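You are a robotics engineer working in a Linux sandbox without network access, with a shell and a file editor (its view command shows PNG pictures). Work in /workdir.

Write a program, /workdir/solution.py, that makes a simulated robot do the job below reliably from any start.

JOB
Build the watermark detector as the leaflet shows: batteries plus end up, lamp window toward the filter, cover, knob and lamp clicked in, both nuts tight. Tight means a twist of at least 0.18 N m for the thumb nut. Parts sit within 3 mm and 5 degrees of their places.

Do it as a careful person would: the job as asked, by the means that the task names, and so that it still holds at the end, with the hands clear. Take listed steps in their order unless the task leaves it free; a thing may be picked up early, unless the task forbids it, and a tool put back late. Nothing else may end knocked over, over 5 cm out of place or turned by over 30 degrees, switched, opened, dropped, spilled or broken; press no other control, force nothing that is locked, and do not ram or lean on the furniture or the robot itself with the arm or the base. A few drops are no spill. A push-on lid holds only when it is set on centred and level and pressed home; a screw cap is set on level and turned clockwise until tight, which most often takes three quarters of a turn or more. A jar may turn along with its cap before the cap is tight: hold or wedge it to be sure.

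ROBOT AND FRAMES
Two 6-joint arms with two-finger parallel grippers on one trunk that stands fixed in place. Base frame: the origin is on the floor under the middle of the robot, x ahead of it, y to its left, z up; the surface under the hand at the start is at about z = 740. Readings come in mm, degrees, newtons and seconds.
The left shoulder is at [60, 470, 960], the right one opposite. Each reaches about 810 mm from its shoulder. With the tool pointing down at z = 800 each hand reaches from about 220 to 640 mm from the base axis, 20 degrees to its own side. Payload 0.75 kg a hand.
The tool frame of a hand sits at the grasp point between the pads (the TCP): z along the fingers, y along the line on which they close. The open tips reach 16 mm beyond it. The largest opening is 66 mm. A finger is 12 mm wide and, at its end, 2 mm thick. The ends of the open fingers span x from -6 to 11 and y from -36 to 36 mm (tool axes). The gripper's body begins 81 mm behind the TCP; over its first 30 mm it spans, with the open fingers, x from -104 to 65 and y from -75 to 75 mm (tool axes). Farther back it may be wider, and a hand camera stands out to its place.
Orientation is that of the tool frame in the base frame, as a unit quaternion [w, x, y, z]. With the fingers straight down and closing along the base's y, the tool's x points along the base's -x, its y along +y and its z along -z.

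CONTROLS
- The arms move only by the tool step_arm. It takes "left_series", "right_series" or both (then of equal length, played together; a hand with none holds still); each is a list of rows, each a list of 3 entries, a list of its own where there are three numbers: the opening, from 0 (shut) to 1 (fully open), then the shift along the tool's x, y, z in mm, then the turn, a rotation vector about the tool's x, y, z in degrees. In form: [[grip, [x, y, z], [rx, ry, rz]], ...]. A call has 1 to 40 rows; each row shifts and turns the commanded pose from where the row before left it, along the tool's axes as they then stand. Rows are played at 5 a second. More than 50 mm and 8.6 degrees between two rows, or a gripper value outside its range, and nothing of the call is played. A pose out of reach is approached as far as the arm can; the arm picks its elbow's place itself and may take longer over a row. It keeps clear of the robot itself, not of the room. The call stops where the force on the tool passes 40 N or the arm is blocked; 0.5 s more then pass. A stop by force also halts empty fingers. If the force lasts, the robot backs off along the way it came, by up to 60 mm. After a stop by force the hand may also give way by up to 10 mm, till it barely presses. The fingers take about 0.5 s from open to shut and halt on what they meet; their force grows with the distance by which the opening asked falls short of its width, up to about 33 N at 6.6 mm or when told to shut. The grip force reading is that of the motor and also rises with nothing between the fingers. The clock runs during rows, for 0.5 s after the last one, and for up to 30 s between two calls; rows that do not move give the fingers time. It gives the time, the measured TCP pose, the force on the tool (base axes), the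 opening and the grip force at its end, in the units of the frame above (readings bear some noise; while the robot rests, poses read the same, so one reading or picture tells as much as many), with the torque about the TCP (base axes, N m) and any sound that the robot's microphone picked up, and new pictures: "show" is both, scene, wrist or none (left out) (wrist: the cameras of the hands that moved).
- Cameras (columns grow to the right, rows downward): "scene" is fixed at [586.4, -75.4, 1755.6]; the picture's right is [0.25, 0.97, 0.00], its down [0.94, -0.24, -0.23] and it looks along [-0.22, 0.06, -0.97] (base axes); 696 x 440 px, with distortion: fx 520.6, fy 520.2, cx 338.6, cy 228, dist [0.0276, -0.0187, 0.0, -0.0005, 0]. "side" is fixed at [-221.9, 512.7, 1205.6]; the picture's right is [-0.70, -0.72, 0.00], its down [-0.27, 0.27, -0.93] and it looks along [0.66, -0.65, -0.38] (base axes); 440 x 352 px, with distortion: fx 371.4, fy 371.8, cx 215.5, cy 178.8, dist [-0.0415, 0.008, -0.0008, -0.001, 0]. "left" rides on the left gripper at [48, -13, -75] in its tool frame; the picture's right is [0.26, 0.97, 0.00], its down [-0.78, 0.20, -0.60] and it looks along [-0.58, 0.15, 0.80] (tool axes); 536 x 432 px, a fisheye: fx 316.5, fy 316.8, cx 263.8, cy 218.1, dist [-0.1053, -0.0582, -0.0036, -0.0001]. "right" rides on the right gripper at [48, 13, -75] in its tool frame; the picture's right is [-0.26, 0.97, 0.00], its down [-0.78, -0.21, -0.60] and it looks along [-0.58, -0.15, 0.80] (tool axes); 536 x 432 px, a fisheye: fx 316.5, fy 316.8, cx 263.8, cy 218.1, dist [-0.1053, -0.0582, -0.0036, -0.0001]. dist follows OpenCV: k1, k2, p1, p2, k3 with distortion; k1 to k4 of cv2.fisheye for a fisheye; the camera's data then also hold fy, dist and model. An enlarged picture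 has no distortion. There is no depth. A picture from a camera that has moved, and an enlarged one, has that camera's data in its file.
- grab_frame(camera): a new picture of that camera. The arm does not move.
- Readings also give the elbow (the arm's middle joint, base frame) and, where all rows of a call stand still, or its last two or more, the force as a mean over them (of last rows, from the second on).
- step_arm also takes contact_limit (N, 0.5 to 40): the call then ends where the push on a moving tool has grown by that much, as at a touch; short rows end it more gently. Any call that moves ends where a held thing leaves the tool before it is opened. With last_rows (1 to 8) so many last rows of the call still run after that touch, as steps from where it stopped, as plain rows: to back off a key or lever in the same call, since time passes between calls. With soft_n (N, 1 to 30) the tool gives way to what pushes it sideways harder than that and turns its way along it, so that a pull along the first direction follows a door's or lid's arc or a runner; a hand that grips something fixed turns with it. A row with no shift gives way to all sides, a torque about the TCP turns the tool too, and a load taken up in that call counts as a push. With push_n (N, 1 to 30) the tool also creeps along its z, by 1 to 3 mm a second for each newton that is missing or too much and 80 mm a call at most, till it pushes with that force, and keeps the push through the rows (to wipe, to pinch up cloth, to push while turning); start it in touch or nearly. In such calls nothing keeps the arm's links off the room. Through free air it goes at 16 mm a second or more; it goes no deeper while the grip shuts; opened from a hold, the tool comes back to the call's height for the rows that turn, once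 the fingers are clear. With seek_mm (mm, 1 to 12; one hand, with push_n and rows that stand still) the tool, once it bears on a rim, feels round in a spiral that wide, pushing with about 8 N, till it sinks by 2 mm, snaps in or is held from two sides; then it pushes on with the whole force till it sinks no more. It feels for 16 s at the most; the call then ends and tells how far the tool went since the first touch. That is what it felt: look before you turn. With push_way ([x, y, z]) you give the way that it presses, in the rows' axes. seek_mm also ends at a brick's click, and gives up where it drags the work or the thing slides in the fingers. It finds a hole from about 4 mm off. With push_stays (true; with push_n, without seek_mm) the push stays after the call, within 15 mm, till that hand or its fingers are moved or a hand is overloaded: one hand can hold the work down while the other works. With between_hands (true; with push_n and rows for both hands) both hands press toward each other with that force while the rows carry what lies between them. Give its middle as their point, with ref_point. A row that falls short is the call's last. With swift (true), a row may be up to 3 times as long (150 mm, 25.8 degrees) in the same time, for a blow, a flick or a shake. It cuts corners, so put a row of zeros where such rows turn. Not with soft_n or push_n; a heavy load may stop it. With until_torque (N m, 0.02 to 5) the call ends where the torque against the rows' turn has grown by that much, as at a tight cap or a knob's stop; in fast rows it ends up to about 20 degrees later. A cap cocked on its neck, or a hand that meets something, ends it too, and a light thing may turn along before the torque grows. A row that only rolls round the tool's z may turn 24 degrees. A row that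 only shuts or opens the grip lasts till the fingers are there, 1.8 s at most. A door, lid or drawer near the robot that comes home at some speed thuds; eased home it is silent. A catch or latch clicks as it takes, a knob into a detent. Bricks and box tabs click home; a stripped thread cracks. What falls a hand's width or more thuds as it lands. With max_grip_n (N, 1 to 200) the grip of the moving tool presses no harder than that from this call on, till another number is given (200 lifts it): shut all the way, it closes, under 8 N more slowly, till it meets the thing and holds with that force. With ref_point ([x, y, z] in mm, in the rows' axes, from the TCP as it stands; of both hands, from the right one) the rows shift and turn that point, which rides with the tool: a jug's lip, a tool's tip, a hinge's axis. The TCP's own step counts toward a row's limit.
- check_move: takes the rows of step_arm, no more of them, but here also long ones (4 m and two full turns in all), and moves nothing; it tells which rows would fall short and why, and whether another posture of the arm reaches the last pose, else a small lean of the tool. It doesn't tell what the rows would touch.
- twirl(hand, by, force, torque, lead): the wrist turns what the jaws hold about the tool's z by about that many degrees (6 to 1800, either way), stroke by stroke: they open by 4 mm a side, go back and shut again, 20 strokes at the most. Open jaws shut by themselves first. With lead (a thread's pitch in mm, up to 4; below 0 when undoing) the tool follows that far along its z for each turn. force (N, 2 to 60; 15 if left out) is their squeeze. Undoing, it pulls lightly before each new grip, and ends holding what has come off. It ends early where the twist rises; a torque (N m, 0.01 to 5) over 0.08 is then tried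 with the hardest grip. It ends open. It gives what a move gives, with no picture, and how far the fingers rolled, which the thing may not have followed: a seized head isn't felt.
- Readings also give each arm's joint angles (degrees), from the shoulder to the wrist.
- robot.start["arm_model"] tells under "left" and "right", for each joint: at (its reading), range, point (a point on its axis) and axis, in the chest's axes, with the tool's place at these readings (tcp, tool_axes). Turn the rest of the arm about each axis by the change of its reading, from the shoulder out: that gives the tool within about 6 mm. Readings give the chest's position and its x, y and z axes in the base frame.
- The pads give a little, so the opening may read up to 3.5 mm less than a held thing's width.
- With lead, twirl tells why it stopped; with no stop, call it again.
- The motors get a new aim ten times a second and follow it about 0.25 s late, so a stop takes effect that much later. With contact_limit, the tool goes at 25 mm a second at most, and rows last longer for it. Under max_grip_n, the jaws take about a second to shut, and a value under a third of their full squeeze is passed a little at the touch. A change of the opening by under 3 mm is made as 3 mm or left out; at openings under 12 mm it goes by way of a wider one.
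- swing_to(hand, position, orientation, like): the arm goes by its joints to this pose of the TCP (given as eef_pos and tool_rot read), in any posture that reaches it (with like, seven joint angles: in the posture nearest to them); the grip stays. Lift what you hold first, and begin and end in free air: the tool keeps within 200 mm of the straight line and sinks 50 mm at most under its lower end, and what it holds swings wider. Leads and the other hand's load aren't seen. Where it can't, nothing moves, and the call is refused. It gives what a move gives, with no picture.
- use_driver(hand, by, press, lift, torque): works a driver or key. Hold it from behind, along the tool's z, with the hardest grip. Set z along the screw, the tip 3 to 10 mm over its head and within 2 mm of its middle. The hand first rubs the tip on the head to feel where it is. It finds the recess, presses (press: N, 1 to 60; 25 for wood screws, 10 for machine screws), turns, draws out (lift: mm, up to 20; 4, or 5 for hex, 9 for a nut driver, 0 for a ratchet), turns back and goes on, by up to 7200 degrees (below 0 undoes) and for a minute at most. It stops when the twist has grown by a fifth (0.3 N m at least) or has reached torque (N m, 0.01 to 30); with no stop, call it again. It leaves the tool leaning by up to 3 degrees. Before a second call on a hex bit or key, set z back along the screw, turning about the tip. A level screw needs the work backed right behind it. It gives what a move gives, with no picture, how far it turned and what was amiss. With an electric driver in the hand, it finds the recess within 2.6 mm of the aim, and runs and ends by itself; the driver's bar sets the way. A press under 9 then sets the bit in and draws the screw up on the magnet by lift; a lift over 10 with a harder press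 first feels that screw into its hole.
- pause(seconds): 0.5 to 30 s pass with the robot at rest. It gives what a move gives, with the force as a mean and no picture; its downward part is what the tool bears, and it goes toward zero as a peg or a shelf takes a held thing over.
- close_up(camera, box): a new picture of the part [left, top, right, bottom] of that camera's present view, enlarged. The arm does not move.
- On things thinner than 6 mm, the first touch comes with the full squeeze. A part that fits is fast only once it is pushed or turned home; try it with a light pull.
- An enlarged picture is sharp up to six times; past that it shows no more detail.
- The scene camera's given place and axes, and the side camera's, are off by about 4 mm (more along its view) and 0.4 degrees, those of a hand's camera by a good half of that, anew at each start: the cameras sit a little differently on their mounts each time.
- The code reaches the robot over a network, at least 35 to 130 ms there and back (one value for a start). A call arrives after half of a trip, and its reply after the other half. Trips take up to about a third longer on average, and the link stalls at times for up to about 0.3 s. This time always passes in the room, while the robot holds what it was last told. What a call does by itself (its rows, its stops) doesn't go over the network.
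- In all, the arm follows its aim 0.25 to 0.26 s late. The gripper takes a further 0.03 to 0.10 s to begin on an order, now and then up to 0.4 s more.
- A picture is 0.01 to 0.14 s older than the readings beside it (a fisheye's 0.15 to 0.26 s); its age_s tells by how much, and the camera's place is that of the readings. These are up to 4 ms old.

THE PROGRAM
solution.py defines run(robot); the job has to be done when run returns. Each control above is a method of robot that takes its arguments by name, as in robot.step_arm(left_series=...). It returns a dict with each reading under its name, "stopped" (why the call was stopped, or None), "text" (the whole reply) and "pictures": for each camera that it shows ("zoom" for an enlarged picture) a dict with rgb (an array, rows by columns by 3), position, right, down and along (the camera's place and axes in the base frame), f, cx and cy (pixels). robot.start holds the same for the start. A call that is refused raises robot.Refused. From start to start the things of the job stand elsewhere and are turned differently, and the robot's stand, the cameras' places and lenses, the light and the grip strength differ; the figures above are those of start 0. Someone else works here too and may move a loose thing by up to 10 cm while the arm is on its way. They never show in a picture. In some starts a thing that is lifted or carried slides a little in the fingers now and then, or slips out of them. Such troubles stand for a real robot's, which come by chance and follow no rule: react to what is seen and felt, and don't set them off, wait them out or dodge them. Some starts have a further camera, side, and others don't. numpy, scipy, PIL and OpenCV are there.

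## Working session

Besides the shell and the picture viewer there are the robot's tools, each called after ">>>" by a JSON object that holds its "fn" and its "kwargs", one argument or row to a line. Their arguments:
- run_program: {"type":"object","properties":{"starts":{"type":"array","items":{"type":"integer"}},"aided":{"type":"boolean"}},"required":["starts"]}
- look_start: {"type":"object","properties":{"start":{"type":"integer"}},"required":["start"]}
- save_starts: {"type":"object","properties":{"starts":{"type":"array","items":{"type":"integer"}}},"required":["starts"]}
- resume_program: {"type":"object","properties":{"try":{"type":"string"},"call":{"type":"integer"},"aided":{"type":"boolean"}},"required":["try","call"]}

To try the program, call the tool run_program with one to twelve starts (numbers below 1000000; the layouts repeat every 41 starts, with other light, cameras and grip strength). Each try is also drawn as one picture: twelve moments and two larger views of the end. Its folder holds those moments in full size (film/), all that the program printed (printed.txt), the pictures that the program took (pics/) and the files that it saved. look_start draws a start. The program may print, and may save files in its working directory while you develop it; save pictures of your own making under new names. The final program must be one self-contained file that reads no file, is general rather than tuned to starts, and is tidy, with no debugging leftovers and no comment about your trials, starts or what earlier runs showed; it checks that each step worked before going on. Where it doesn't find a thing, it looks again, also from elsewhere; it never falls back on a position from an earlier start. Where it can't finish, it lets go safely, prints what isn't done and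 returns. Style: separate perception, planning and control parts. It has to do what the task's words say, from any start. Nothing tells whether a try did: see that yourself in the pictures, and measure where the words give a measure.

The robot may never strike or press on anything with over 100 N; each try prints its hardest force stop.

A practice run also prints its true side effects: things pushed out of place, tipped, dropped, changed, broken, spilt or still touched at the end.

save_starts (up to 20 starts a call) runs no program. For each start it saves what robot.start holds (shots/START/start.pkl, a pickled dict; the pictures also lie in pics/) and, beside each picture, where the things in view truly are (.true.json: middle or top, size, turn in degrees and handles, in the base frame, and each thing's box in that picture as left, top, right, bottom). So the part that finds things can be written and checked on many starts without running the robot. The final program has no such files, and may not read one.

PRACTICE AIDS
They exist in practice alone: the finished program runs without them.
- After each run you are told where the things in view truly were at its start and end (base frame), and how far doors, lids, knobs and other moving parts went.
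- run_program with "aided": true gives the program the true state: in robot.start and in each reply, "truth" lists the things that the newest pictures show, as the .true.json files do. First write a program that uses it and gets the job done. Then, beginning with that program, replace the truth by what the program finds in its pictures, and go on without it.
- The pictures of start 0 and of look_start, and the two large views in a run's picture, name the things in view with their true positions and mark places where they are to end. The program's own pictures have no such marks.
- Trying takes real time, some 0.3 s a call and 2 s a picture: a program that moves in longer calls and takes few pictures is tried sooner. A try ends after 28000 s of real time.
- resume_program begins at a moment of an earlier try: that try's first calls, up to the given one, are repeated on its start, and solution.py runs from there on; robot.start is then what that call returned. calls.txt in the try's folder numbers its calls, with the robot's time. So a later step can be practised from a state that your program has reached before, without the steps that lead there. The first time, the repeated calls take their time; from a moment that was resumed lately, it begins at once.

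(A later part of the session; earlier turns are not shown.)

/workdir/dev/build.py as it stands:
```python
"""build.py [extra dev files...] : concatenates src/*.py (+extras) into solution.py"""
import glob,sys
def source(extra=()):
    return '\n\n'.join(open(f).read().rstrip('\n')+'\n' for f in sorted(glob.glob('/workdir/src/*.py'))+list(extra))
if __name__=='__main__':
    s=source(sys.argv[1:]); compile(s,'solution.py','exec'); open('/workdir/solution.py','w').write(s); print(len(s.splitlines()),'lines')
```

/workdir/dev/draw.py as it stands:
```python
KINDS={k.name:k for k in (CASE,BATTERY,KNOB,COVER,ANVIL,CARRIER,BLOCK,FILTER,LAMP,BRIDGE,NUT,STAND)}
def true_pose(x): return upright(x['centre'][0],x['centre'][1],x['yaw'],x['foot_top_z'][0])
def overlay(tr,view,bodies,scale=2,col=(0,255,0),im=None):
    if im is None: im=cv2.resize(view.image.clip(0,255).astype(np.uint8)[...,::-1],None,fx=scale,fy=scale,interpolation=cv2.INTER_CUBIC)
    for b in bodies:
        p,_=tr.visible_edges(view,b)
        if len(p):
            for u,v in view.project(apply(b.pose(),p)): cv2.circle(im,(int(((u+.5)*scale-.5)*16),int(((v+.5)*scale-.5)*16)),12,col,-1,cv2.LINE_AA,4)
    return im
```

```bash
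cd /workdir; cat src/g_control.py src/h_skills.py
```

```text
# ======================================================================================
# Control: one soft arm with friction in its joints
# ======================================================================================

FRICTION = np.array([0.13, 0.44, 0.0, 0.14, 0.27, 0.25])
FRICTION_BY_LOAD = np.array([0.0, 0.97, 0.75, 0.0, 0.0, 0.0])
DROOP = np.array([0.0, 0.24, 0.0, 0.0, -0.05, 0.0])
DROOP_BY_LOAD = np.array([0.0, -2.06, -0.62, -1.5, -1.5, 0.0])
STIFFNESS = np.array([2.7, 4.0, 3.7, 1.5, 2.5, 1.0])
SHOULDER_ONLY = np.eye(6)[1]
ROW_SHIFT, ROW_TURN = 44.0, 8.0


class Trouble(Exception):
    """A step did not go as it should."""


class Stopped(Trouble):
    """The robot ended a move early."""


def joint_readings(side, reply):
    """An arm's joint angles, made finer by its pose reading."""
    mirror = -1 if side == "left" else 1
    rough = np.delete(reply[f"{side}_joint angles"], 2) * [mirror, 1, 1, mirror, 1, mirror]
    pose, axes = tool_pose(side, rough), Rotation.from_quat(np.roll(reply[f"{side}_tool_rot"], -1))
    miss = np.r_[reply[f"{side}_eef_pos"] - pose[:3, 3], (axes * Rotation.from_matrix(pose[:3, :3].T)).as_rotvec(degrees=True)]
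    weights = np.repeat([0.6, 0.9], 3)
    rates = jacobian(side, rough) * weights[:, None]
    return rough + np.linalg.solve(rates.T @ rates + np.eye(6), rates.T @ (miss * weights))


def rows_needed(first, second):
    step = six_of(inverse(first) @ second)
    return max(np.linalg.norm(step[:3]) / ROW_SHIFT, np.linalg.norm(step[3:]) / ROW_TURN)


class Arm:
    """Moves a hand to true poses. Each joint's command leads its aim by that joint's droop and friction."""

    def __init__(self, robot, hand):
        self.robot, self.hand, self.side = robot, hand, hand.side
        self.opening, self.parked, self.clicks = FULL_GAP, False, 0
        self.sag = {-1: 0.0, 0: 0.0, 1: 0.0}
        self.take(robot.start)
        self.lose_command()

    def take(self, reply):
        self.reply, self.readings = reply, joint_readings(self.side, reply)
        self.gap = reply[f"{self.side}_finger_gap"]
        self.clicks += sum(line.startswith("heard") and ("snap" in line or "click" in line)
                           for line in reply["text"].splitlines())
        self.hand.joints.read(self.readings)
        self.hand.shape = fingers_shape(self.gap)

    def lose_command(self):
        """After a stop, the robot's command is only known to lie near the readings."""
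        self.command, self.heading, self.adrift = self.readings, np.zeros(6), True

    def lag(self, readings):
        """How far the command must lie from where the joints are to come to rest."""
        loads = -jacobian(self.side, readings)[2] / 10
        lag = DROOP + DROOP_BY_LOAD * loads + self.heading * (FRICTION + FRICTION_BY_LOAD * loads)
        return lag + SHOULDER_ONLY * self.sag[self.heading[1]]

    def send(self, steps, **options):
        rows = [[self.opening / FULL_GAP, step[:3].tolist(), step[3:].tolist()] for step in steps]
        self.parked = False
        for first in range(0, len(rows), 40):
            self.take(self.robot.step_arm(**{f"{self.side}_series": rows[first:first + 40]}, **options))
            if self.reply["stopped"]:
                self.lose_command()
                raise Stopped(self.reply["stopped"])

    def play(self, commands):
        """Sends joint commands as rows of tool steps."""
        steps = []
        for command in commands:
            command = np.clip(command, JOINT_LOW + [1, 1, 0, 1, -5, 1], JOINT_HIGH - 0.4)
            count = 1 + int(rows_needed(tool_pose(self.side, self.command), tool_pose(self.side, command)))
            poses = [tool_pose(self.side, q) for q in np.linspace(self.command, command, count + 1)]
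            steps += [six_of(inverse(first) @ second) for first, second in zip(poses, poses[1:])]
            self.command = command
        self.send(steps)

    def ease_to(self, command):
        self.play(np.linspace(self.command, command, 5)[1:])

    def steer(self, aims):
        """Takes the joints through a series of readings."""
        commands, anchor = [self.command], self.readings
        for aim in aims:
            moves = abs(aim - anchor) > 0.02
            self.heading = np.where(moves, np.sign(aim - anchor), self.heading)
            anchor = np.where(moves, aim, anchor)
            commands.append(np.where(moves, aim + self.lag(aim), commands[-1]))
        self.play(commands[1:] + commands[-1:])

    def move(self, poses, pace):
        """Goes through true tool poses, gently at both ends of the way."""
        stops = [self.readings] + [self.hand.readings_for(pose) for pose in poses]
        stops = np.concatenate([np.linspace(a, b, 2 + int(abs(a - b).max() / 4)) for a, b in zip(stops, stops[1:])])
        tools = [tool_pose(self.side, q) for q in stops]
        lengths = [rows_needed(a, b) + 1e-9 for a, b in zip(tools, tools[1:])]
        marks = np.cumsum([0, *np.maximum(lengths, abs(np.diff(stops[:, 2])) / ROW_TURN)])
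        count = int(np.ceil(marks[-1] / pace + min(3.0, 8 * marks[-1])))
        speeds = np.minimum(np.minimum(np.arange(count), np.arange(count)[::-1]) + 0.6, 3)
        self.steer(np.array([np.interp(np.cumsum(speeds) / speeds.sum() * marks[-1], marks, joint) for joint in stops.T]).T)

    def learn_sag(self):
        """After a move through free air, corrects the shoulder's lag by the height that the hand missed."""
        rates = jacobian(self.side, self.readings)[2]
        miss = rates @ (self.command - self.readings - self.lag(self.readings)) / rates[1]
        self.sag[self.heading[1]] += 0.3 * np.clip(miss, -0.5, 0.5)

    def glide(self, pose, pace=0.3):
        """Goes to a true tool pose along a straight line."""
        start = self.hand.pose()
        step = six_of(inverse(start) @ pose)
        shares = np.linspace(0, 1, 2 + int(np.linalg.norm(step) / 10))[1:]
        self.move([start @ pose_of(share * step) for share in shares], pace)

    def rise(self, height):
        self.glide(shift(z=height) @ self.hand.pose())

    def rates_at(self, point):
        """How a point that rides on the hand shifts, and the hand turns, for a degree of each joint."""
        rates = jacobian(self.side, self.hand.joints.angles())
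        rates[:3] += np.cross(np.radians(rates[3:].T), point - self.hand.pose()[:3, 3]).T
        return rates

    def miss(self, frame, goal):
        """By how much a frame on the hand would miss a goal in x, y and yaw if only the shoulder lowered it."""
        pose = frame.pose()
        arc, way = self.rates_at(pose[:3, 3])[:3, 1], goal[:3, 3] - pose[:3, 3]
        return np.r_[way[:2] - arc[:2] * way[2] / arc[2], six_of(goal @ inverse(pose))[5]]

    def trim(self, frame, goal, within, tries=8):
        """Takes out a small miss with the wrist's joints, which stick the least."""
        for _ in range(tries):
            miss = self.miss(frame, goal)
            if np.hypot(*miss[:2]) < within[0] and abs(miss[2]) < within[1]:
                return True
            rates = self.rates_at(frame.pose()[:3, 3])[[0, 1, 5], 3:]
            step = np.r_[0, 0, 0, np.linalg.solve(rates, miss).clip(-3, 3)]
            step[3:] *= np.linalg.norm(rates * step[3:] / np.array(within)[[0, 0, 1], None], axis=0) > 0.55
            heading = np.where(step != 0, np.sign(step), self.heading)
            onward, self.heading = heading == self.heading, heading
            wanted = self.readings + step + self.lag(self.readings)
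            least = self.command + 0.5 * step
            self.play([np.where((step == 0) | onward & ((wanted - least) * heading < 0), least, wanted)])
        return False

    def dip(self, depth, insist=True):
        """Lowers the hand by its shoulder alone; if it insists, on top of any push there is. Returns how far."""
        height = self.hand.pose()[2, 3]
        if depth > 0.3:
            push = insist * (self.heading[1] > 0) * max(0, (self.command - self.readings - self.lag(self.readings))[1])
            self.steer([self.readings + SHOULDER_ONLY * (push + depth / -jacobian(self.side, self.readings)[2, 1])])
        return height - self.hand.pose()[2, 3]

    def rub(self, frame, goal, past):
        """Slides a held part that bears on a rim toward a goal, aiming past it against the friction."""
        miss = self.miss(frame, goal)
        miss[:2] += past * unit(miss[:2])
        rates = self.rates_at(frame.pose()[:3, 3])[[0, 1, 5], 3:]
        step = np.r_[0, 0, 0, np.linalg.solve(rates, miss).clip(-2, 2)]
        moves = abs(step) > [1, 1, 1, 0.12, 0.12, 0.4]
        self.heading = np.where(moves, np.sign(step), self.heading)
        wanted = np.where(moves, self.readings + step + self.lag(self.readings) + 0.1 * self.heading, self.command)
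        self.ease_to(wanted)

    def press(self, force):
        """Pushes straight down on what the hand bears on."""
        self.heading = np.sign(-jacobian(self.side, self.readings)[2]) * [0, 1, 1, 0, 0, 0]
        wanted = self.readings + self.lag(self.readings) - force * np.degrees(jacobian(self.side, self.readings)[2]) / 1000 / STIFFNESS
        self.ease_to(wanted)

    def relax(self):
        """Takes the strain off the joints where they stand."""
        self.heading = np.zeros(6)
        self.play([self.readings + self.lag(self.readings)])

    def roll(self, angle, pace, torque=None):
        """Rolls the hand by `pace` degrees a row. Returns how far, and whether the twist reached the torque."""
        count, start = int(np.ceil(abs(angle) / pace)), self.readings[5]
        self.command = self.command + [0, 0, 0, 0, 0, angle]
        try:
            self.send([np.array([0, 0, 0, 0, 0, angle / count]) for _ in range(count)], **({"until_torque": torque} if torque else {}))
        except Stopped as stop:
            if "torque" not in str(stop):
                raise
            self.relax()
            return self.readings[5] - start, True
        return self.readings[5] - start, False

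    def twist(self):
        """The torque about the vertical with which something resists a clockwise turn of the hand."""
        return self.reply[f"{self.side}_ft_torque"][2]

    def set_fingers(self, opening):
        self.opening = float(opening)
        self.play([self.command] * 2)

    def swing(self, pose):
        """Goes to a pose of the readings by the robot's own joint move, which also resets its command."""
        mirror = -1 if self.side == "left" else 1
        like = np.insert(joint_angles(self.side, pose) * [mirror, 1, 1, mirror, 1, mirror], 2, 0.0)
        self.take(self.robot.swing_to(hand=self.side, position=pose[:3, 3].tolist(), like=like.tolist(),
                                      orientation=np.roll(Rotation.from_matrix(pose[:3, :3]).as_quat(), 1).tolist()))
        self.command, self.heading, self.adrift = joint_angles(self.side, pose), np.zeros(6), False

    def picture(self):
        """A picture from the hand's camera, which lags, once the arm has come to rest."""
        self.take(self.robot.pause(seconds=0.5))
        return self.robot.grab_frame(camera=self.side)["pictures"][self.side]
# ======================================================================================
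# Control: what the hands can do under the eyes of their cameras
# ======================================================================================

SNUG_TORQUE, TIGHT_TORQUE = 0.15, 0.27


class Hands:
    """The skills of the two arms. One arm works at a time, while the other is parked."""

    def __init__(self, robot, scene, eyes):
        self.scene, self.tracker, self.eyes = scene, scene.tracker, eyes
        self.arms = {side: Arm(robot, hand) for side, hand in self.tracker.hands.items()}

    def look(self, arm, focus=None):
        return self.eyes.look(arm.hand, arm.picture(), focus)

    def watch(self, arm, thing, shift_allowed=25, turn_allowed=30):
        """Looks at a thing that has to be about where it was. Returns all things seen."""
        before = thing.pose()
        seen = self.look(arm, thing)
        if thing not in seen and thing in self.scene.loose_parts():
            self.scene.lose(thing)
        change = six_of(inverse(before) @ thing.pose())
        turned = np.linalg.norm(change[3:5] if thing.kind.is_round else change[3:])
        if thing not in seen or np.linalg.norm(change[:3]) > shift_allowed or turned > turn_allowed:
            raise Trouble(f"the {thing.kind.name} is not where it was")
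        return seen

    def peer(self, point, bearing, distances=(180, 240)):
        """Takes a hand's camera to see a point from about a bearing. Returns the arm, or None."""
        viewpoint = Planner(self.scene).viewpoint(point, bearing, distances)
        if viewpoint is None:
            return None
        arm = self.arms[viewpoint[0]]
        arm.opening = FULL_GAP
        self.travel(arm, viewpoint[1])
        return arm

    def inspect(self, thing, bearing):
        """Looks at a thing from a bearing. Returns whether it was seen."""
        arm = self.peer(thing.middle(), bearing)
        return arm is not None and thing in self.look(arm, thing)

    def mind_table(self):
        """Keeps away from wherever a loose thing may have been moved meanwhile."""
        for thing in self.eyes.glance():
            if thing is self.scene.case:
                raise Trouble("the case has been moved")
            self.scene.doubt(thing)

    def held(self, arm):
        return next((thing for thing in self.scene.things if thing.parent is arm.hand), None)

    def grasp_on(self, arm):
        return Grasp(inverse(self.held(arm).local), arm.gap + 1)

    def travel(self, arm, goal):
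        """Takes a hand that is in free air to a pose, over all that stands between."""
        for other in self.arms.values():
            if other is not arm:
                self.park(other)
        if arm.adrift:
            arm.swing(tool_pose(arm.side, arm.command))
        part = self.held(arm)
        load = apply(part.local, skin_of(part.kind)) if part else NO_LOAD
        path = Planner(self.scene, part).path(arm.side, arm.hand.pose(), goal, max(arm.gap, arm.opening), load)
        if path is None:
            raise Trouble(f"the {arm.side} arm has no free path")
        arm.move(path, 0.55 if part else 0.8)
        arm.learn_sag()

    def park(self, arm):
        if not arm.parked:
            self.travel(arm, PARKED[arm.side])
            arm.parked = arm.adrift = True

    def fold_up(self):
        """Takes both arms from their start to where they leave the table in view."""
        for side, arm in self.arms.items():
            arm.swing(PARKED[side])
            arm.parked = True

    def calibrate(self, arm):
        """Looks at the kit in a few postures, from which the tracker learns the arm's errors."""
        toward = self.scene.case.pose()[:2, 3] - SHOULDER[arm.side][:2]
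        bearing = np.degrees(np.arctan2(toward[1], toward[0]))
        for radius, height, tilt, roll in ((440, 960, 15, 0), (510, 910, 0, 50), (510, 910, 0, -50)):
            place = SHOULDER[arm.side][:2] + unit(toward) * min(radius, np.hypot(*toward))
            self.travel(arm, upright(*place, bearing + roll, height) @ turn(y=180 - tilt))
            self.look(arm)

    def reach(self, arm, goal, slack=1.5):
        """Brings an open hand that is near a pose exactly there, but for some slack in its height."""
        stalls = 0
        for _ in range(6):
            if arm.hand.pose()[2, 3] < goal[2, 3] - slack - 0.5:
                arm.glide(shift(z=5) @ goal)
            arm.trim(arm.hand, goal, (0.8, 1.5), 4)
            height = arm.hand.pose()[2, 3] - goal[2, 3]
            if height < slack or stalls == 2:
                break
            stalls = stalls + 1 if arm.dip(height) < 0.5 else 0
        if arm.hand.pose()[2, 3] > goal[2, 3] + 4:
            raise Trouble("the fingers bear on something")

    def grip(self, arm, thing, grasp):
        """Closes a hand on a thing."""
        over = max(12.0, thing.top() + 4 - apply(thing.pose() @ grasp.tool, [0, 0, TIP])[2])
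        arm.opening = opening_for(grasp.width, PICK_ROOM)
        self.travel(arm, shift(z=over + 22) @ thing.pose() @ grasp.tool)
        self.watch(arm, thing, 10, 12)
        arm.glide(shift(z=over) @ thing.pose() @ grasp.tool)
        arm.trim(arm.hand, shift(z=over) @ thing.pose() @ grasp.tool, ((arm.opening - grasp.width) / 4, 2.5), 5)
        arm.glide(shift(z=2) @ thing.pose() @ grasp.tool)
        self.look(arm, thing)
        self.reach(arm, thing.pose() @ grasp.tool, 1.5 if min(thing.kind.size) < 20 and thing.kind is not FILTER else 2.5)
        arm.set_fingers(0)
        if not max(2, grasp.width - 18) < arm.gap < grasp.width + 4:
            raise Trouble(f"the fingers missed the {thing.kind.name}")

    def take(self, route):
        """Grips a part, which rides on the hand from then on. Returns the arm."""
        arm = self.arms[route.side]
        self.grip(arm, route.part, route.grasp)
        self.tracker.attach(route.part, arm.hand, [1.0, 1.0, 0.5, 1.5, 1.5, 2.0])
        return arm

    def lift(self, arm):
        arm.rise(30)
        self.watch(arm, self.held(arm))
        self.mind_table()

    def lower(self, arm, goal):
        """Lowers a held part straight toward a goal, till it bears on something."""
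        part = self.held(arm)
        while (height := part.pose()[2, 3] - goal[2, 3]) > 3:
            step = min(height, 14)
            arm.glide(shift(z=height - step) @ goal @ inverse(part.local), 0.2)
            if part.pose()[2, 3] - goal[2, 3] > height - 0.4 * step:
                break
        for _ in range(5):
            if arm.dip(4) < 1.0:
                break

    def release(self, arm, parent, room):
        """Lets go of a part that now rests on the table (no parent) or on the case."""
        part = self.held(arm)
        self.tracker.attach(part, parent, in_space(1, 1.5))
        arm.relax()
        arm.set_fingers(opening_for(arm.gap + 1, room))
        arm.rise(part.top() + TIP + 18 - arm.hand.pose()[2, 3])

    def set_down(self, arm, socket=None, shunned=None):
        """Puts a held part on the table, where it can be taken for a socket or is out of a shunned area."""
        part = self.held(arm)
        planner = Planner(self.scene, part)
        for fitting in (planner.fitting_grasps(socket) if socket else [], []):
            goal = planner.set_down(part.kind, arm.side, self.grasp_on(arm), fitting, shunned)
            if goal is not None:
                break
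        else:
            raise Trouble(f"there is no room for the {part.kind.name}")
        self.travel(arm, shift(z=20) @ goal @ inverse(part.local))
        self.look(arm, part)
        self.lower(arm, goal)
        self.release(arm, None, PICK_ROOM)
        self.tracker.attach(part, None, on_table(2, 2), shift(*(part.pose() - goal)[:2, 3]) @ goal)
        self.watch(arm, part)

    def enter(self, arm, socket, seat):
        """Brings a held part's foot into the mouth of its socket."""
        part, case = self.held(arm), self.scene.case
        depth, leeway = (2.2, 2.5) if socket.mouth - socket.seat > 4 else (0.0, 0.9)

        def mouth(height=0.0):
            return case.pose() @ shift(z=socket.mouth - socket.seat + height) @ seat

        self.travel(arm, mouth(20) @ inverse(part.local))
        for _ in range(4):
            if case not in self.watch(arm, part):
                self.mind_table()
            arm.glide(mouth(6) @ inverse(part.local))
            self.watch(arm, part)
            arm.trim(part, mouth(), (0.4, 10 if part.kind.is_round else 0.4), 8)
            for rubs in range(4):
                arm.dip(part.pose()[2, 3] - mouth(-5)[2, 3], insist=part.pose()[2, 3] > mouth(2)[2, 3])
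                self.watch(arm, part)
                miss = (part.pose() - mouth())[:3, 3]
                if miss[2] < -depth and np.hypot(*miss[:2]) < leeway:
                    return
                arm.rub(part, mouth(), 0.5 + rubs)
            arm.glide(mouth(16) @ inverse(part.local))
        raise Trouble(f"the {part.kind.name} does not go in")

    def push_home(self, arm, socket, seat):
        """Takes a held part from the mouth of its socket to its seat, and through its click."""
        part, case = self.held(arm), self.scene.case
        for tries in range(7):
            self.lower(arm, case.pose() @ seat)
            for force in (8, 14, 20, 25, 30):
                if socket.clicks and not arm.clicks:
                    arm.press(force)
            arm.relax()
            self.watch(arm, part)
            if socket.clicks and arm.clicks or self.scene.is_seated(part, seat) and (tries > 2 or not socket.clicks):
                return
            if tries % 3 == 2:
                arm.rise(4)
            above = case.pose() @ seat
            above[2, 3] = part.pose()[2, 3]
            arm.rub(part, above, 0.3 + 0.4 * (tries % 3 == 1))
            arm.dip(5)
        raise Trouble(f"the {part.kind.name} does not go home")

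    def slide_case(self, step):
        """Draws the case over the table by one of its brackets."""
        case = self.scene.case
        planner = Planner(self.scene, case)
        picks = planner.picks(CASE, shift(*step) @ case.pose(), Planner(self.scene).picks(CASE, case.pose()))
        if not picks:
            raise Trouble("the case cannot be moved within reach")
        _, side, grasp = picks[0]
        arm = self.arms[side]
        self.grip(arm, case, grasp)
        self.mind_table()
        if self.scene.stale:
            raise Trouble("something may lie in the case's way")
        start, before = arm.hand.pose(), case.pose()
        arm.glide(shift(*(step + 6 * unit(step))) @ start, 0.15)
        arm.relax()
        self.tracker.attach(case, None, on_table(4, 3), shift(*(arm.hand.pose() - start)[:2, 3]) @ before)
        arm.set_fingers(opening_for(grasp.width, PICK_ROOM))
        arm.rise(95)
        self.watch(arm, case)

    def go_to_nut(self, socket):
        """Sets an open hand round the nut on a stud. Returns the arm and the span of its strokes."""
        planner = Planner(self.scene)
        strokes = {arm: planner.stroke(side, socket) for side, arm in self.arms.items()}
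        arm = min(strokes, key=lambda arm: strokes[arm][0] + arm.parked)
        cost, tool, span = strokes[arm]
        if cost == np.inf:
            raise Trouble("no hand can turn the nut")
        arm.opening = NUT_OPENING
        tool = inverse(self.scene.case.pose()) @ tool
        self.travel(arm, shift(z=36) @ self.scene.case.pose() @ tool)
        self.watch(arm, self.scene.case)
        arm.glide(shift(z=2) @ self.scene.case.pose() @ tool)
        return arm, span

    def turn_nut(self, nut, socket, angle, torque=None):
        """Turns a nut clockwise by an angle, stroke by stroke. Returns whether it met the torque."""
        arm, span = self.go_to_nut(socket)
        start, end = span if angle > 0 else span[::-1]
        pace = 2 if torque == TIGHT_TORQUE else 15
        turned, met = 0.0, False
        for _ in range(45):
            self.look(arm, nut)
            goal = arm.hand.pose()
            goal[:3, 3] = (self.scene.case.pose() @ socket.at(socket.seat + 5 + TIP))[:3, 3]
            self.reach(arm, goal, 2.5)
            arm.relax()
            arm.set_fingers(0)
            if abs(arm.gap - NUT.size[0]) > 5:
                raise Trouble("the fingers missed the nut")
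            rolled, met = arm.roll(min(angle - turned, end - arm.command[5], 40 * pace * np.sign(angle), key=abs), pace, torque)
            turned, met = turned + rolled, met or torque == TIGHT_TORQUE and arm.twist() > torque
            nut.local = shift(z=-THREAD_PITCH * rolled / 360) @ nut.local
            arm.set_fingers(NUT_OPENING)
            if met or abs(turned) > abs(angle) - 15:
                break
            arm.roll(start - arm.command[5], 23)
        arm.rise(36)
        self.look(arm, nut)
        return met
```

```bash
cd /workdir; cat src/i_job.py; cat dev/exp.py; cat dev/trace.py
```

```text
# ======================================================================================
# The job
# ======================================================================================

ATTEMPTS = 7
STUDS = [socket for socket in SOCKETS if socket.kind is NUT]


class Job:
    """Builds the detector step by step, and takes up a step anew where it went wrong."""

    def __init__(self, robot):
        self.robot, self.scene = robot, Scene()
        self.tracker, self.eyes = self.scene.tracker, Eyes(robot, self.scene)
        self.hands = Hands(robot, self.scene, self.eyes)
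        self.fitted, self.calibrated, self.tight = {}, False, False

    def open_sockets(self):
        return [socket for socket in SOCKETS if socket not in self.fitted]

    def survey(self):
        """Looks over the table from above, and with the hands' cameras for what is missing then."""
        for arm in self.hands.arms.values():
            self.hands.park(arm)
        if not self.eyes.survey():
            raise Trouble("the case is not in sight")
        if not self.calibrated:
            for arm in self.hands.arms.values():
                self.hands.calibrate(arm)
            self.calibrated = True
        if self.scene.missing_kinds():
            self.search()

    def search(self):
        for point in Planner(self.scene).search_points():
            arm = self.hands.peer(point, 180, [250])
            if arm:
                self.eyes.seek(arm.hand, arm.picture())
            if not self.scene.missing_kinds():
                return

    def free_hand(self, arm):
        """Gets a hand empty and into free air, whatever it was doing."""
        part = self.hands.held(arm)
        arm.relax()
        if part and arm.gap > 3:
            arm.rise(30)
            self.hands.look(arm, part)
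            self.hands.set_down(arm)
            return
        if part:
            self.scene.lose(part)
        elif arm.opening == 0:
            arm.set_fingers(opening_for(arm.gap, RELEASE_ROOM))
        arm.rise(np.clip(TABLE + 150 - arm.hand.pose()[2, 3], 0, 90))

    def attempt(self, step, *arguments):
        """Does a step; after a trouble it frees the hands, looks over the table and tries again."""
        for attempt in range(ATTEMPTS):
            try:
                for arm in self.hands.arms.values():
                    if attempt and not arm.parked:
                        self.free_hand(arm)
                if self.scene.stale:
                    self.survey()
                return step(*arguments)
            except (Trouble, self.robot.Refused) as trouble:
                print(f"trouble: {trouble}")
                self.scene.stale = True
        raise Trouble("a step failed too often")

    def relocate(self, route, socket=None, shunned=None):
        arm = self.hands.take(route)
        self.hands.lift(arm)
        self.hands.set_down(arm, socket, shunned)
        if self.scene.stale:
            self.survey()

    def make_room(self):
        """Slides the case to where the arms reach its open sockets, after clearing its way."""
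        for _ in SOCKETS:
            planner = Planner(self.scene, self.scene.case)
            step, in_way = planner.station(self.open_sockets() or STUDS)
            if step is None or not step.any():
                return
            if not in_way:
                return self.hands.slide_case(step)
            swept = planner.swept_by(self.scene.case.pose(), step)
            route = next(filter(None, (Planner(self.scene, part).route(part, None, swept) for part in in_way)), None)
            if route is None:
                raise Trouble("the case's way cannot be cleared")
            self.relocate(route, None, swept)

    def gather(self):
        """Brings far parts nearer while the case is still low enough to reach over."""
        for socket in self.open_sockets():
            for part in self.scene.loose_parts():
                if part.kind is socket.kind and part.kind is not FILTER and part in self.scene.things:
                    route = Planner(self.scene, part).route(part, socket)
                    if route and not route.direct and lean_of(route.grasp.tool) > 25:
                        self.relocate(route, socket)

    def unblock(self, part):
        """Moves the nearest neighbour away from a part that no hand can take."""
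        def distance(other):
            return np.linalg.norm(other.middle() - part.middle()) - other.kind.radius

        around = fill(np.zeros_like(self.scene.table), ring(110, 16) + part.middle()[:2], 1, CELL)
        for other in sorted(self.scene.loose_parts(), key=distance):
            route = other is not part and distance(other) < 110 and Planner(self.scene, other).route(other, None, around)
            if route:
                return self.relocate(route, None, around)
        raise Trouble(f"no hand can take the {part.kind.name}")

    def find_window(self, lamp):
        for bearing in sorted(wrap(yaw_of(lamp.pose()) + np.array([90, -90])), key=abs, reverse=True):
            if not lamp.front_known:
                self.hands.inspect(lamp, bearing)

    def fetch(self, socket):
        """Gets a part into a hand in such a way that it can be fitted. Returns the arm and the part's seat."""
        for _ in range(7):
            parts = [part for part in self.scene.loose_parts() if part.kind is socket.kind]
            if not parts:
                raise Trouble(f"the {socket.kind.name} is not in sight")
            if not Planner(self.scene).fitting_grasps(socket):
                self.make_room()
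            if socket.kind is LAMP:
                self.find_window(parts[0])
            routes = filter(None, (Planner(self.scene, part).route(part, socket) for part in parts))
            route = min(routes, key=lambda route: route.cost, default=None)
            if route is None:
                self.unblock(parts[0])
            elif not route.direct:
                self.relocate(route, socket)
            else:
                arm = self.hands.take(route)
                self.hands.lift(arm)
                cost, seat = Planner(self.scene, route.part).entry(arm.side, self.hands.grasp_on(arm), socket, 3)
                if cost < np.inf:
                    return arm, seat
                self.hands.set_down(arm, socket)
        raise Trouble(f"the {socket.kind.name} cannot be taken as it must be held")

    def confirm(self, arm, part, socket, seat):
        """Checks that a part that has been let go sits on its seat, if need be from other sides."""
        self.tracker.attach(part, self.scene.case, [0.6, 0.6, 0.2, 0.3, 0.3, 1.0], self.scene.case.pose() @ seat)
        self.fitted[socket] = part
        if part not in self.hands.look(arm, part) and not any(self.hands.inspect(part, bearing) for bearing in (180, 120, -120)):
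            self.scene.lose(self.fitted.pop(socket))
            raise Trouble(f"the {part.kind.name} does not sit in its place")

    def fit(self, socket):
        if socket in self.fitted:
            return
        arm, seat = self.fetch(socket)
        part, arm.clicks = self.hands.held(arm), 0
        self.hands.enter(arm, socket, seat)
        if socket.kind is NUT:
            seat = shift(z=THREAD_START - socket.seat) @ seat
        self.hands.push_home(arm, socket, seat)
        if socket.kind is NUT:
            arm.dip(3)
            arm.roll(np.clip(150 - arm.command[5], 10, 120), 12, SNUG_TORQUE)
        self.hands.release(arm, self.scene.case, RELEASE_ROOM)
        self.confirm(arm, part, socket, seat)

    def slack(self, socket):
        """How far a nut is above its seat."""
        return self.fitted[socket].local[2, 3] - socket.seat

    def screw(self, socket, depth, torque=None):
        """Screws a nut down by a depth, or till it meets a torque. Returns whether it did."""
        return self.hands.turn_nut(self.fitted[socket], socket, 360 * depth / THREAD_PITCH, torque)

    def run_down(self, socket):
        """Screws a nut down to just above the bridge; pressed at one end alone, the bridge would tip."""
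        for _ in range(3):
            if self.slack(socket) < 2.2 or self.screw(socket, self.slack(socket) - 1, SNUG_TORQUE):
                return
        raise Trouble("the nut does not run down")

    def tighten(self):
        """Draws the nuts snug and then tight, by turns, and checks that the bridge lies level."""
        low, high = sorted(STUDS, key=self.slack)
        for socket in (high, low):
            self.screw(socket, self.slack(socket) + 2, SNUG_TORQUE)
        low, high = sorted(STUDS, key=self.slack)
        if self.slack(high) - self.slack(low) > 2.8:
            self.screw(low, -1)
            raise Trouble("the bridge has tipped")
        if not all([self.screw(socket, 1.5, TIGHT_TORQUE) for socket in (high, low, high)][1:]):
            raise Trouble("a nut does not get tight")
        self.tight = True

    def build(self):
        self.hands.fold_up()
        self.attempt(self.make_room)
        self.attempt(self.gather)
        for socket in SOCKETS:
            self.attempt(self.fit, socket)
            if socket in STUDS:
                self.attempt(self.run_down, socket)
        self.attempt(self.tighten)

    def finish(self):
        """Lets go of everything, takes the hands clear and tells what is not done."""
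        for arm in self.hands.arms.values():
            for _ in range(3):
                try:
                    if not arm.parked:
                        self.free_hand(arm)
                        self.hands.park(arm)
                except (Trouble, self.robot.Refused) as trouble:
                    print(f"trouble: {trouble}")
        undone = [f"fitting the {socket.kind.name}" for socket in self.open_sockets()] + ["tightening the nuts"] * (not self.tight)
        print("not done: " + ", ".join(undone) if undone else "the detector is built")


def run(robot):
    job = Job(robot)
    try:
        job.build()
    except Exception as error:
        print(f"giving up: {error}")
    job.finish()
START=int(os.getcwd().split('start')[-1])
PLAN={24:[(0,50),(7,0),(2,75)],25:[(0,-40),(8,45),(7,4)],26:[(7,6),(0,45),(3,60)],27:[(8,-40),(7,5),(0,50)],28:[(7,7),(8,45),(10,80)],29:[(0,45),(7,3),(6,60)],30:[(7,5),(2,100),(8,50)],31:[(10,110),(7,8),(0,50)]}
def spill(job,socket,amount):
    hands=job.hands; part=[p for p in job.scene.loose_parts() if p.kind is socket.kind][0]; kind=part.kind
    picks=Planner(job.scene,part).picks(kind,part.pose())
    if kind in(LAMP,): picks=[p for p in picks if p[2].width>30] or picks
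    _,side,grasp=picks[0]
    arm=hands.take(Route(part,0,side,grasp,False)); arm.rise(25)
    if kind is FILTER:
        arm.glide(shift(*(part.pose()[:3,1]*amount))@arm.hand.pose())
    else:
        arm.rise(25); best=None
        for a in (amount,-amount,amount*.75,-amount*.75,amount*.6,-amount*.6):
            for yaw in (0,30,-30,60,-60,90,-90,120,-120,150,-150,180):
                for z in (0,30,60):
                    p=arm.hand.pose(); q=shift(*p[:3,3])@shift(z=z)@turn(z=yaw)@shift(*-p[:3,3])@p@turn(y=a)
                    if best is None and joint_margin(side,q)>4 and Planner(job.scene,part).obstacles.headroom(q,66,NO_LOAD)>10: best=q
        if best is not None: hands.travel(arm,best)
    arm.set_fingers(66); arm.set_fingers(0); log('SPILT',kind.name)
def experiment(robot):
    job=Job(robot); job.hands.fold_up(); job.attempt(job.make_room)
    for k,amount in PLAN[START]:
        done=[]
        def step():
            if not done:
                spill(job,SOCKETS[k],amount); done.append(1); raise Trouble('spilt')
            for s in SOCKETS:
                if s.kind is SOCKETS[k].kind: job.fit(s)
        try: job.attempt(step); log('RECOVERED',SOCKETS[k].kind.name)
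        except Trouble: log('FAILED',SOCKETS[k].kind.name); break
    job.finish()
ATTEMPTS=5
# ---- dev instrumentation ----
import sys,os,time,pickle,traceback
exec(open('/workdir/dev/draw.py').read())
np.set_printoptions(suppress=True,linewidth=220,precision=2)
cv2.setNumThreads(1)
class Tr: calls=0; t=0; truth=[]; depth=0; looks=0; job=None; t0=time.time()
def log(*a): print('%4d %5.0fs'%(Tr.calls,Tr.t),' '*Tr.depth,*a,file=Tr.out)
def short(k): return k.name.split()[-1][:5]
class Spy:
    def __init__(s,r): s._r=r; s.start=r.start; s.Refused=r.Refused
    def __getattr__(s,n):
        f=getattr(s._r,n)
        def g(**k):
            try: r=f(**k)
            except s.Refused as e: log('REFUSED',n,e); raise
            Tr.calls+=1; Tr.t=r.get('time_s',Tr.t)
            if r.get('truth') and r['pictures']: Tr.truth=r['truth']
            odd=[l for l in r['text'].split('\n') if not l.startswith(('left_','right_','time_s','chest','left joints','right joints'))]
            if odd and n not in('grab_frame','close_up'): log('TEXT',n,' / '.join(odd)[:400].replace('; the commanded pose is now the measured one',''),'Tz',r['left_ft_torque'][2],r['right_ft_torque'][2])
            return r
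        return g
def desc(a):
    if isinstance(a,Arm): return a.side
    if isinstance(a,(Thing,Socket)): return short(a.kind)
    if isinstance(a,Route): return '%s %s %s direct%d'%(a.side,short(a.part.kind),desc(a.grasp),a.direct)
    if isinstance(a,Grasp): return 'w%.0f lean%.0f'%(a.width,lean_of(a.tool))
    if isinstance(a,np.ndarray) and a.shape==(4,4): return str(a[:3,3].round())
    return '' if isinstance(a,(list,np.ndarray)) and np.size(a,0)>3 else str(a)[:30]
def traced(cls,name):
    f=getattr(cls,name)
    def g(s,*a,**k):
        log(name.upper(),*[desc(x) for x in a]); Tr.depth+=1
        try: return f(s,*a,**k)
        except Trouble as e:
            if not hasattr(e,'told'): log('TROUBLE',e); e.told=1
            raise
        finally: Tr.depth-=1
    setattr(cls,name,g)
for c in (Job,Hands):
    for n in list(vars(c)):
        if not n.startswith('_') and n not in('look','held','travel','park','open_sockets','watch','grasp_on','attempt','accept','mind_table','build','reach','lift','grip','release','lower','confirm','go_to_nut','turn_nut','fetch','slack','peer'): traced(c,n)
def shown(cls,name,fmt):
    f=getattr(cls,name)
    def g(s,*a,**k):
        r=f(s,*a,**k); o=fmt(s,r,*a)
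        if o: log(name,o)
        return r
    setattr(cls,name,g)
def terr(t):
    T=[x for x in Tr.truth if x['name']==t.kind.name]
    return '%.0f'%min(np.linalg.norm(x['centre']-t.middle()) for x in T) if T else ''
shown(Eyes,'glance',lambda s,r:r and 'GONE '+str([short(t.kind) for t in r]))
def found(s,r,*a):
    r=s.scene.missing_kinds()
    return ('MISSING '+str([short(k) for k in r]) if r else '')+' '.join('%s:%d:%s'%(short(t.kind),t.kind.way_of(t.pose()),terr(t)) for t in s.scene.loose_parts())+' ODD '+str([(x['name'],x['centre'],x['tilt']) for x in Tr.truth if x['tilt']>8 or any(x['name']==k.name for k in r)])
shown(Eyes,'survey',found); shown(Eyes,'seek',found)
shown(Finder,'adopt',lambda s,r,m:(m.score<.75 or Tr.calls>60) and '%s %.2f'%(short(m.kind),m.score))
shown(Scene,'lose',lambda s,r,p:'%s %s'%(short(p.kind),s.lost_at))
shown(Arm,'roll',lambda s,r,*a:a[0]>0 and '%.0f of %.0f %s T %.2f gap %.1f'%(r[0],a[0],r[1],s.twist(),s.gap))
shown(Job,'screw',lambda s,r,*a:'%s %s true %s'%(r,np.array([s.slack(k) for k in STUDS if k in s.fitted]),[(x['centre'][2],x['tilt']) for x in Tr.truth if x['centre'][2]>820 and x['name'] in(NUT.name,BRIDGE.name)]))
Arm.force=property(lambda s:np.array(s.reply[s.side+'_ft_force']))
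_align=Tracker.align
def align(s,view,body,*a,**k):
    r=_align(s,view,body,*a,**k); Tr.shares.setdefault(body,[]).append(round(float(r),2)); return r
Tracker.align=align; Tr.shares={}
_look=Eyes.look
def look(s,hand,picture,focus=None,**k):
    Tr.shares={}; case=s.scene.case; c0=inverse(hand.pose())@case.pose(); f0=inverse(hand.pose())@focus.pose() if focus else None
    save('look%04d'%Tr.calls,(s.scene,hand,focus,picture,Tr.truth))
    r=_look(s,hand,picture,focus,**k); o='look %s fing%s case%s d%s'%(hand.side[0],Tr.shares.get(hand,''),Tr.shares.get(case,''),(inverse(hand.pose())@case.pose()-c0)[:3,3].round(1))
    o+=' seen%d'%len(r)
    if focus and focus is not case:
        o+=' %s%s d%s'%(short(focus.kind),Tr.shares.get(focus,''),six_of(inverse(f0)@inverse(hand.pose())@focus.pose()).round(1))
        rel=inverse(case.pose())@focus.pose()
        if focus.parent and abs(rel[:2,3]).max()<100:
            o+=' incase%s lean%.1f yaw%.1f'%(rel[:3,3].round(1),lean_of(rel),wrap(yaw_of(rel),180))
            T=[x for x in Tr.truth if x['name']==focus.kind.name]; C=[x for x in Tr.truth if x['name']==CASE.name]
            if T and C:
                x=min(T,key=lambda x:np.linalg.norm(x['centre']-focus.middle())); o+=' TRUE%s z%s t%s'%(apply(inverse(true_pose(C[0])),x['centre'])[:2].round(1),x['foot_top_z'][0]-740,x['tilt'])
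    log(o)
    v=View(picture,hand.camera); im=overlay(s.tracker,v,[t for t in s.scene.things if t is not focus]+[hand],1.5)
    if focus in s.scene.things: overlay(s.tracker,v,[focus],1.5,(255,0,255),im)
    cv2.putText(im,str(Tr.calls),(5,30),0,1,(0,255,255),2); cv2.imwrite('ov/%04d.jpg'%Tr.calls,im); return r
Eyes.look=look
_play=Arm.play
def play(s,commands,**k):
    q0=s.readings; c0=s.command
    try: return _play(s,commands,**k)
    finally: pickle.dump(dict(call=Tr.calls,side=s.side,q0=q0,c0=c0,cmds=np.array(commands),q=s.readings,c=s.command,head=s.heading,lag=s.lag(s.readings),F=s.force,who=[f.name for f in traceback.extract_stack()[:-1] if f.name!='g'][-4:],gap=s.gap),Tr.moves); Tr.moves.flush()
Arm.play=play
_trim=Arm.trim
def trim(s,frame,goal,*a,**k):
    m=s.miss(frame,goal); c=Tr.calls; r=_trim(s,frame,goal,*a,**k); log('trim',m,'->',s.miss(frame,goal),'n',Tr.calls-c,'h %.1f'%(frame.pose()[2,3]-goal[2,3])); return r
Arm.trim=trim
_dip=Arm.dip
def dip(s,d,*a,**k):
    p=s.hand.pose(); F=s.force; r=_dip(s,d,*a,**k); log('dip %.1f'%d,'moved',(s.hand.pose()-p)[:3,3],'F',s.force); return r
Arm.dip=dip
def told(name):
    f=getattr(Arm,name)
    def g(s,*a,**k):
        p=s.hand.pose(); r=f(s,*a,**k); log(name,*[desc(x) for x in a[:1]],'moved',(s.hand.pose()-p)[:3,3],'F',s.force); return r
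    setattr(Arm,name,g)
told('rub'); told('press')
_sf=Arm.set_fingers
def sf(s,o,**k): _sf(s,o,**k); log('fingers %.0f -> %.1f'%(o,s.gap),'F',s.force)
Arm.set_fingers=sf
def _shared(): return [v for k,v in sorted(globals().items()) if isinstance(v,Kind)]+SOCKETS+[v.shape for k,v in sorted(globals().items()) if isinstance(v,Kind)]
class Pk(pickle.Pickler):
    def persistent_id(s,o):
        if isinstance(o,Spy): return 'robot'
        if isinstance(o,View): return 'none'
        if isinstance(o,type) and globals().get(o.__name__) is o: return 'g:'+o.__name__
        if isinstance(o,Kind): return 'k:'+o.name
        if isinstance(o,Socket): return 's:%d'%SOCKETS.index(o)
        if isinstance(o,Shape):
            for k in globals().values():
                if isinstance(k,Kind) and k.shape is o: return 'h:'+k.name
class Un(pickle.Unpickler):
    def persistent_load(s,i):
        if i=='robot': return Tr.robot
        if i=='none': return None
        if i[0]=='g': return globals()[i[2:]]
        if i[0]=='s': return SOCKETS[int(i[2:])]
        k=[k for k in globals().values() if isinstance(k,Kind) and k.name==i[2:]][0]
        return k if i[0]=='k' else k.shape
import gzip
def save(name,o):
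    with gzip.open('st/'+name+'.pkl','wb',1) as f: Pk(f).dump(o)
def load(path): return Un(gzip.open(path)).load()
def checkpoint(cls,name):
    f=getattr(cls,name)
    def g(s,*a,**k): save('%04d_%s'%(Tr.calls,name),(s,a)); return f(s,*a,**k)
    setattr(cls,name,g)
for n in ('fit','make_room','run_down','tighten','free_hand','survey'):
    if hasattr(Job,n): checkpoint(Job,n)
_build=Job.build
def build(s):
    try: _build(s)
    except Trouble: raise
    except Exception: log('EXC',traceback.format_exc()); raise
Job.build=build
_run=run
def run(robot):
    Tr.out=open('out.txt','w',1); Tr.moves=open('moves.pkl','wb'); os.makedirs('ov',exist_ok=True); os.makedirs('st',exist_ok=True); Tr.robot=Spy(robot)
    try: (globals().get('experiment') or _run)(Tr.robot)
    except Exception: log(traceback.format_exc()); print('EXC',traceback.format_exc()[-300:])
    log('END real %.0f cpu %.0f'%(time.time()-Tr.t0,time.process_time()))
```

```bash
cd /workdir; cp -r src /tmp/src023; python3 dev/build.py; grep -c "workdir" solution.py; wc -l solution.py
```

```text
2293 lines
0
2293 solution.py
```

>>> {"fn": "run_program", "kwargs": {
  "starts": [32,33]
}}

```text
start 32: the program ran to its end; ended at 1304 s after 968 calls; force stops 0; side effects: none; picture: runs/024_start32/film.png
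truly, at the start (base frame, mm): detector case middle [501.0, -84.0, 792.0], turned -91.0 degrees; anvil plate middle [407.0, -264.0, 746.0], turned -97.0 degrees; stamp carrier middle [427.0, -348.0, 745.0], turned -84.0 degrees; acrylic block middle [613.0, -167.0, 754.0], turned -91.0 degrees; pressure bridge middle [525.0, -290.0, 744.0], turned -158.0 degrees; battery middle [316.0, -107.0, 765.0], turned -44.0 degrees; battery middle [399.0, 21.0, 765.0], turned 38.0 degrees; orange filter middle [583.0, 62.0, 775.0], turned -69.0 degrees; thumb nut middle [376.0, -40.0, 747.0], turned 57.0 degrees; thumb nut middle [390.0, -117.0, 747.0], turned -61.0 degrees; battery cover middle [365.0, 90.0, 760.0], turned 14.0 degrees; plug-in lamp middle [446.0, 176.0, 766.0], turned -62.0 degrees; dimmer knob middle [642.0, 218.0, 748.0], turned 43.0 degrees; filter stand middle [583.0, 62.0, 748.0], turned -69.0 degrees; detector leaflet middle [775.0, -187.0, 873.0], turned -97.0 degrees
truly, at the end (base frame, mm): detector case middle [471.0, -205.0, 792.0], turned -88.0 degrees; anvil plate middle [457.0, -227.0, 778.0], turned -88.0 degrees; stamp carrier middle [458.0, -227.0, 789.0], turned -88.0 degrees; acrylic block middle [458.0, -227.0, 808.0], turned 92.0 degrees; pressure bridge middle [458.0, -227.0, 826.0], turned -88.0 degrees; battery middle [504.0, -137.0, 783.0], turned -69.0 degrees; battery middle [475.0, -138.0, 783.0], turned 151.0 degrees; orange filter middle [492.0, -226.0, 789.0], turned -88.0 degrees; thumb nut middle [456.0, -185.0, 838.0], turned -66.0 degrees; thumb nut middle [460.0, -269.0, 838.0], turned -38.0 degrees; battery cover middle [489.0, -138.0, 792.0], turned -87.0 degrees; plug-in lamp middle [514.0, -225.0, 784.0],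 turned -87.0 degrees; dimmer knob middle [430.0, -140.0, 780.0], turned 1.0 degrees
the detector is built

start 33: the program ran to its end; ended at 1152 s after 849 calls; force stops 0; side effects: none; picture: runs/024_start33/film.png
truly, at the start (base frame, mm): detector case middle [504.0, -91.0, 792.0], turned -121.0 degrees; anvil plate middle [278.0, -322.0, 746.0], turned 118.0 degrees; stamp carrier middle [412.0, -397.0, 745.0], turned -5.0 degrees; acrylic block middle [327.0, -216.0, 754.0], turned 73.0 degrees; pressure bridge middle [484.0, -275.0, 744.0], turned 72.0 degrees; battery middle [641.0, 183.0, 765.0], turned -145.0 degrees; battery middle [378.0, 146.0, 765.0], turned -33.0 degrees; orange filter middle [471.0, 163.0, 775.0], turned -65.0 degrees; thumb nut middle [309.0, -71.0, 747.0], turned -120.0 degrees; thumb nut middle [295.0, 20.0, 747.0], turned 157.0 degrees; battery cover middle [296.0, 89.0, 760.0], turned -126.0 degrees; plug-in lamp middle [364.0, 247.0, 766.0], turned 54.0 degrees; dimmer knob middle [520.0, 102.0, 748.0], turned -171.0 degrees; filter stand middle [471.0, 163.0, 748.0], turned -65.0 degrees; detector leaflet middle [760.0, -138.0, 873.0], turned -96.0 degrees; title plate middle [400.0, 315.0, 754.0], turned -90.0 degrees
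truly, at the end (base frame, mm): detector case middle [347.0, 6.0, 792.0], turned -125.0 degrees; anvil plate middle [323.0, -3.0, 778.0], turned 55.0 degrees; stamp carrier middle [323.0, -3.0, 789.0], turned 55.0 degrees; acrylic block middle [324.0, -4.0, 808.0], turned 55.0 degrees; pressure bridge middle [323.0, -3.0, 826.0], turned 55.0 degrees; battery middle [391.0, 56.0, 783.0], turned -164.0 degrees; battery middle [415.0, 39.0, 783.0], turned -43.0 degrees; orange filter middle [351.0, -23.0, 789.0], turned -126.0 degrees; thumb nut middle [347.0, 31.0, 838.0], turned 176.0 degrees; thumb nut middle [299.0, -38.0, 838.0], turned 119.0 degrees; battery cover middle [403.0, 48.0, 792.0], turned -125.0 degrees; plug-in lamp middle [369.0, -36.0, 784.0], turned -125.0 degrees; dimmer knob middle [355.0, 82.0, 780.0], turned 80.0 degrees; title plate middle [400.0, 315.0, 754.0], turned -90.0 degrees; orange album leaf middle [343.0, 495.0, 753.0], turned -90.0 degrees; cover rack middle [445.0, 315.0, 745.0], turned -90.0 degrees
the detector is built
```

```bash
cd /workdir; ls runs | tail -4; ls runs/024_start32; cat runs/024_start32/printed.txt runs/024_start33/printed.txt; cp solution.py /tmp/solution024.py
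```

```text
023_start30
023_start31
024_start32
024_start33
calls.txt
film
film.png
pics
printed.txt
solution.py
the detector is built
the detector is built
```

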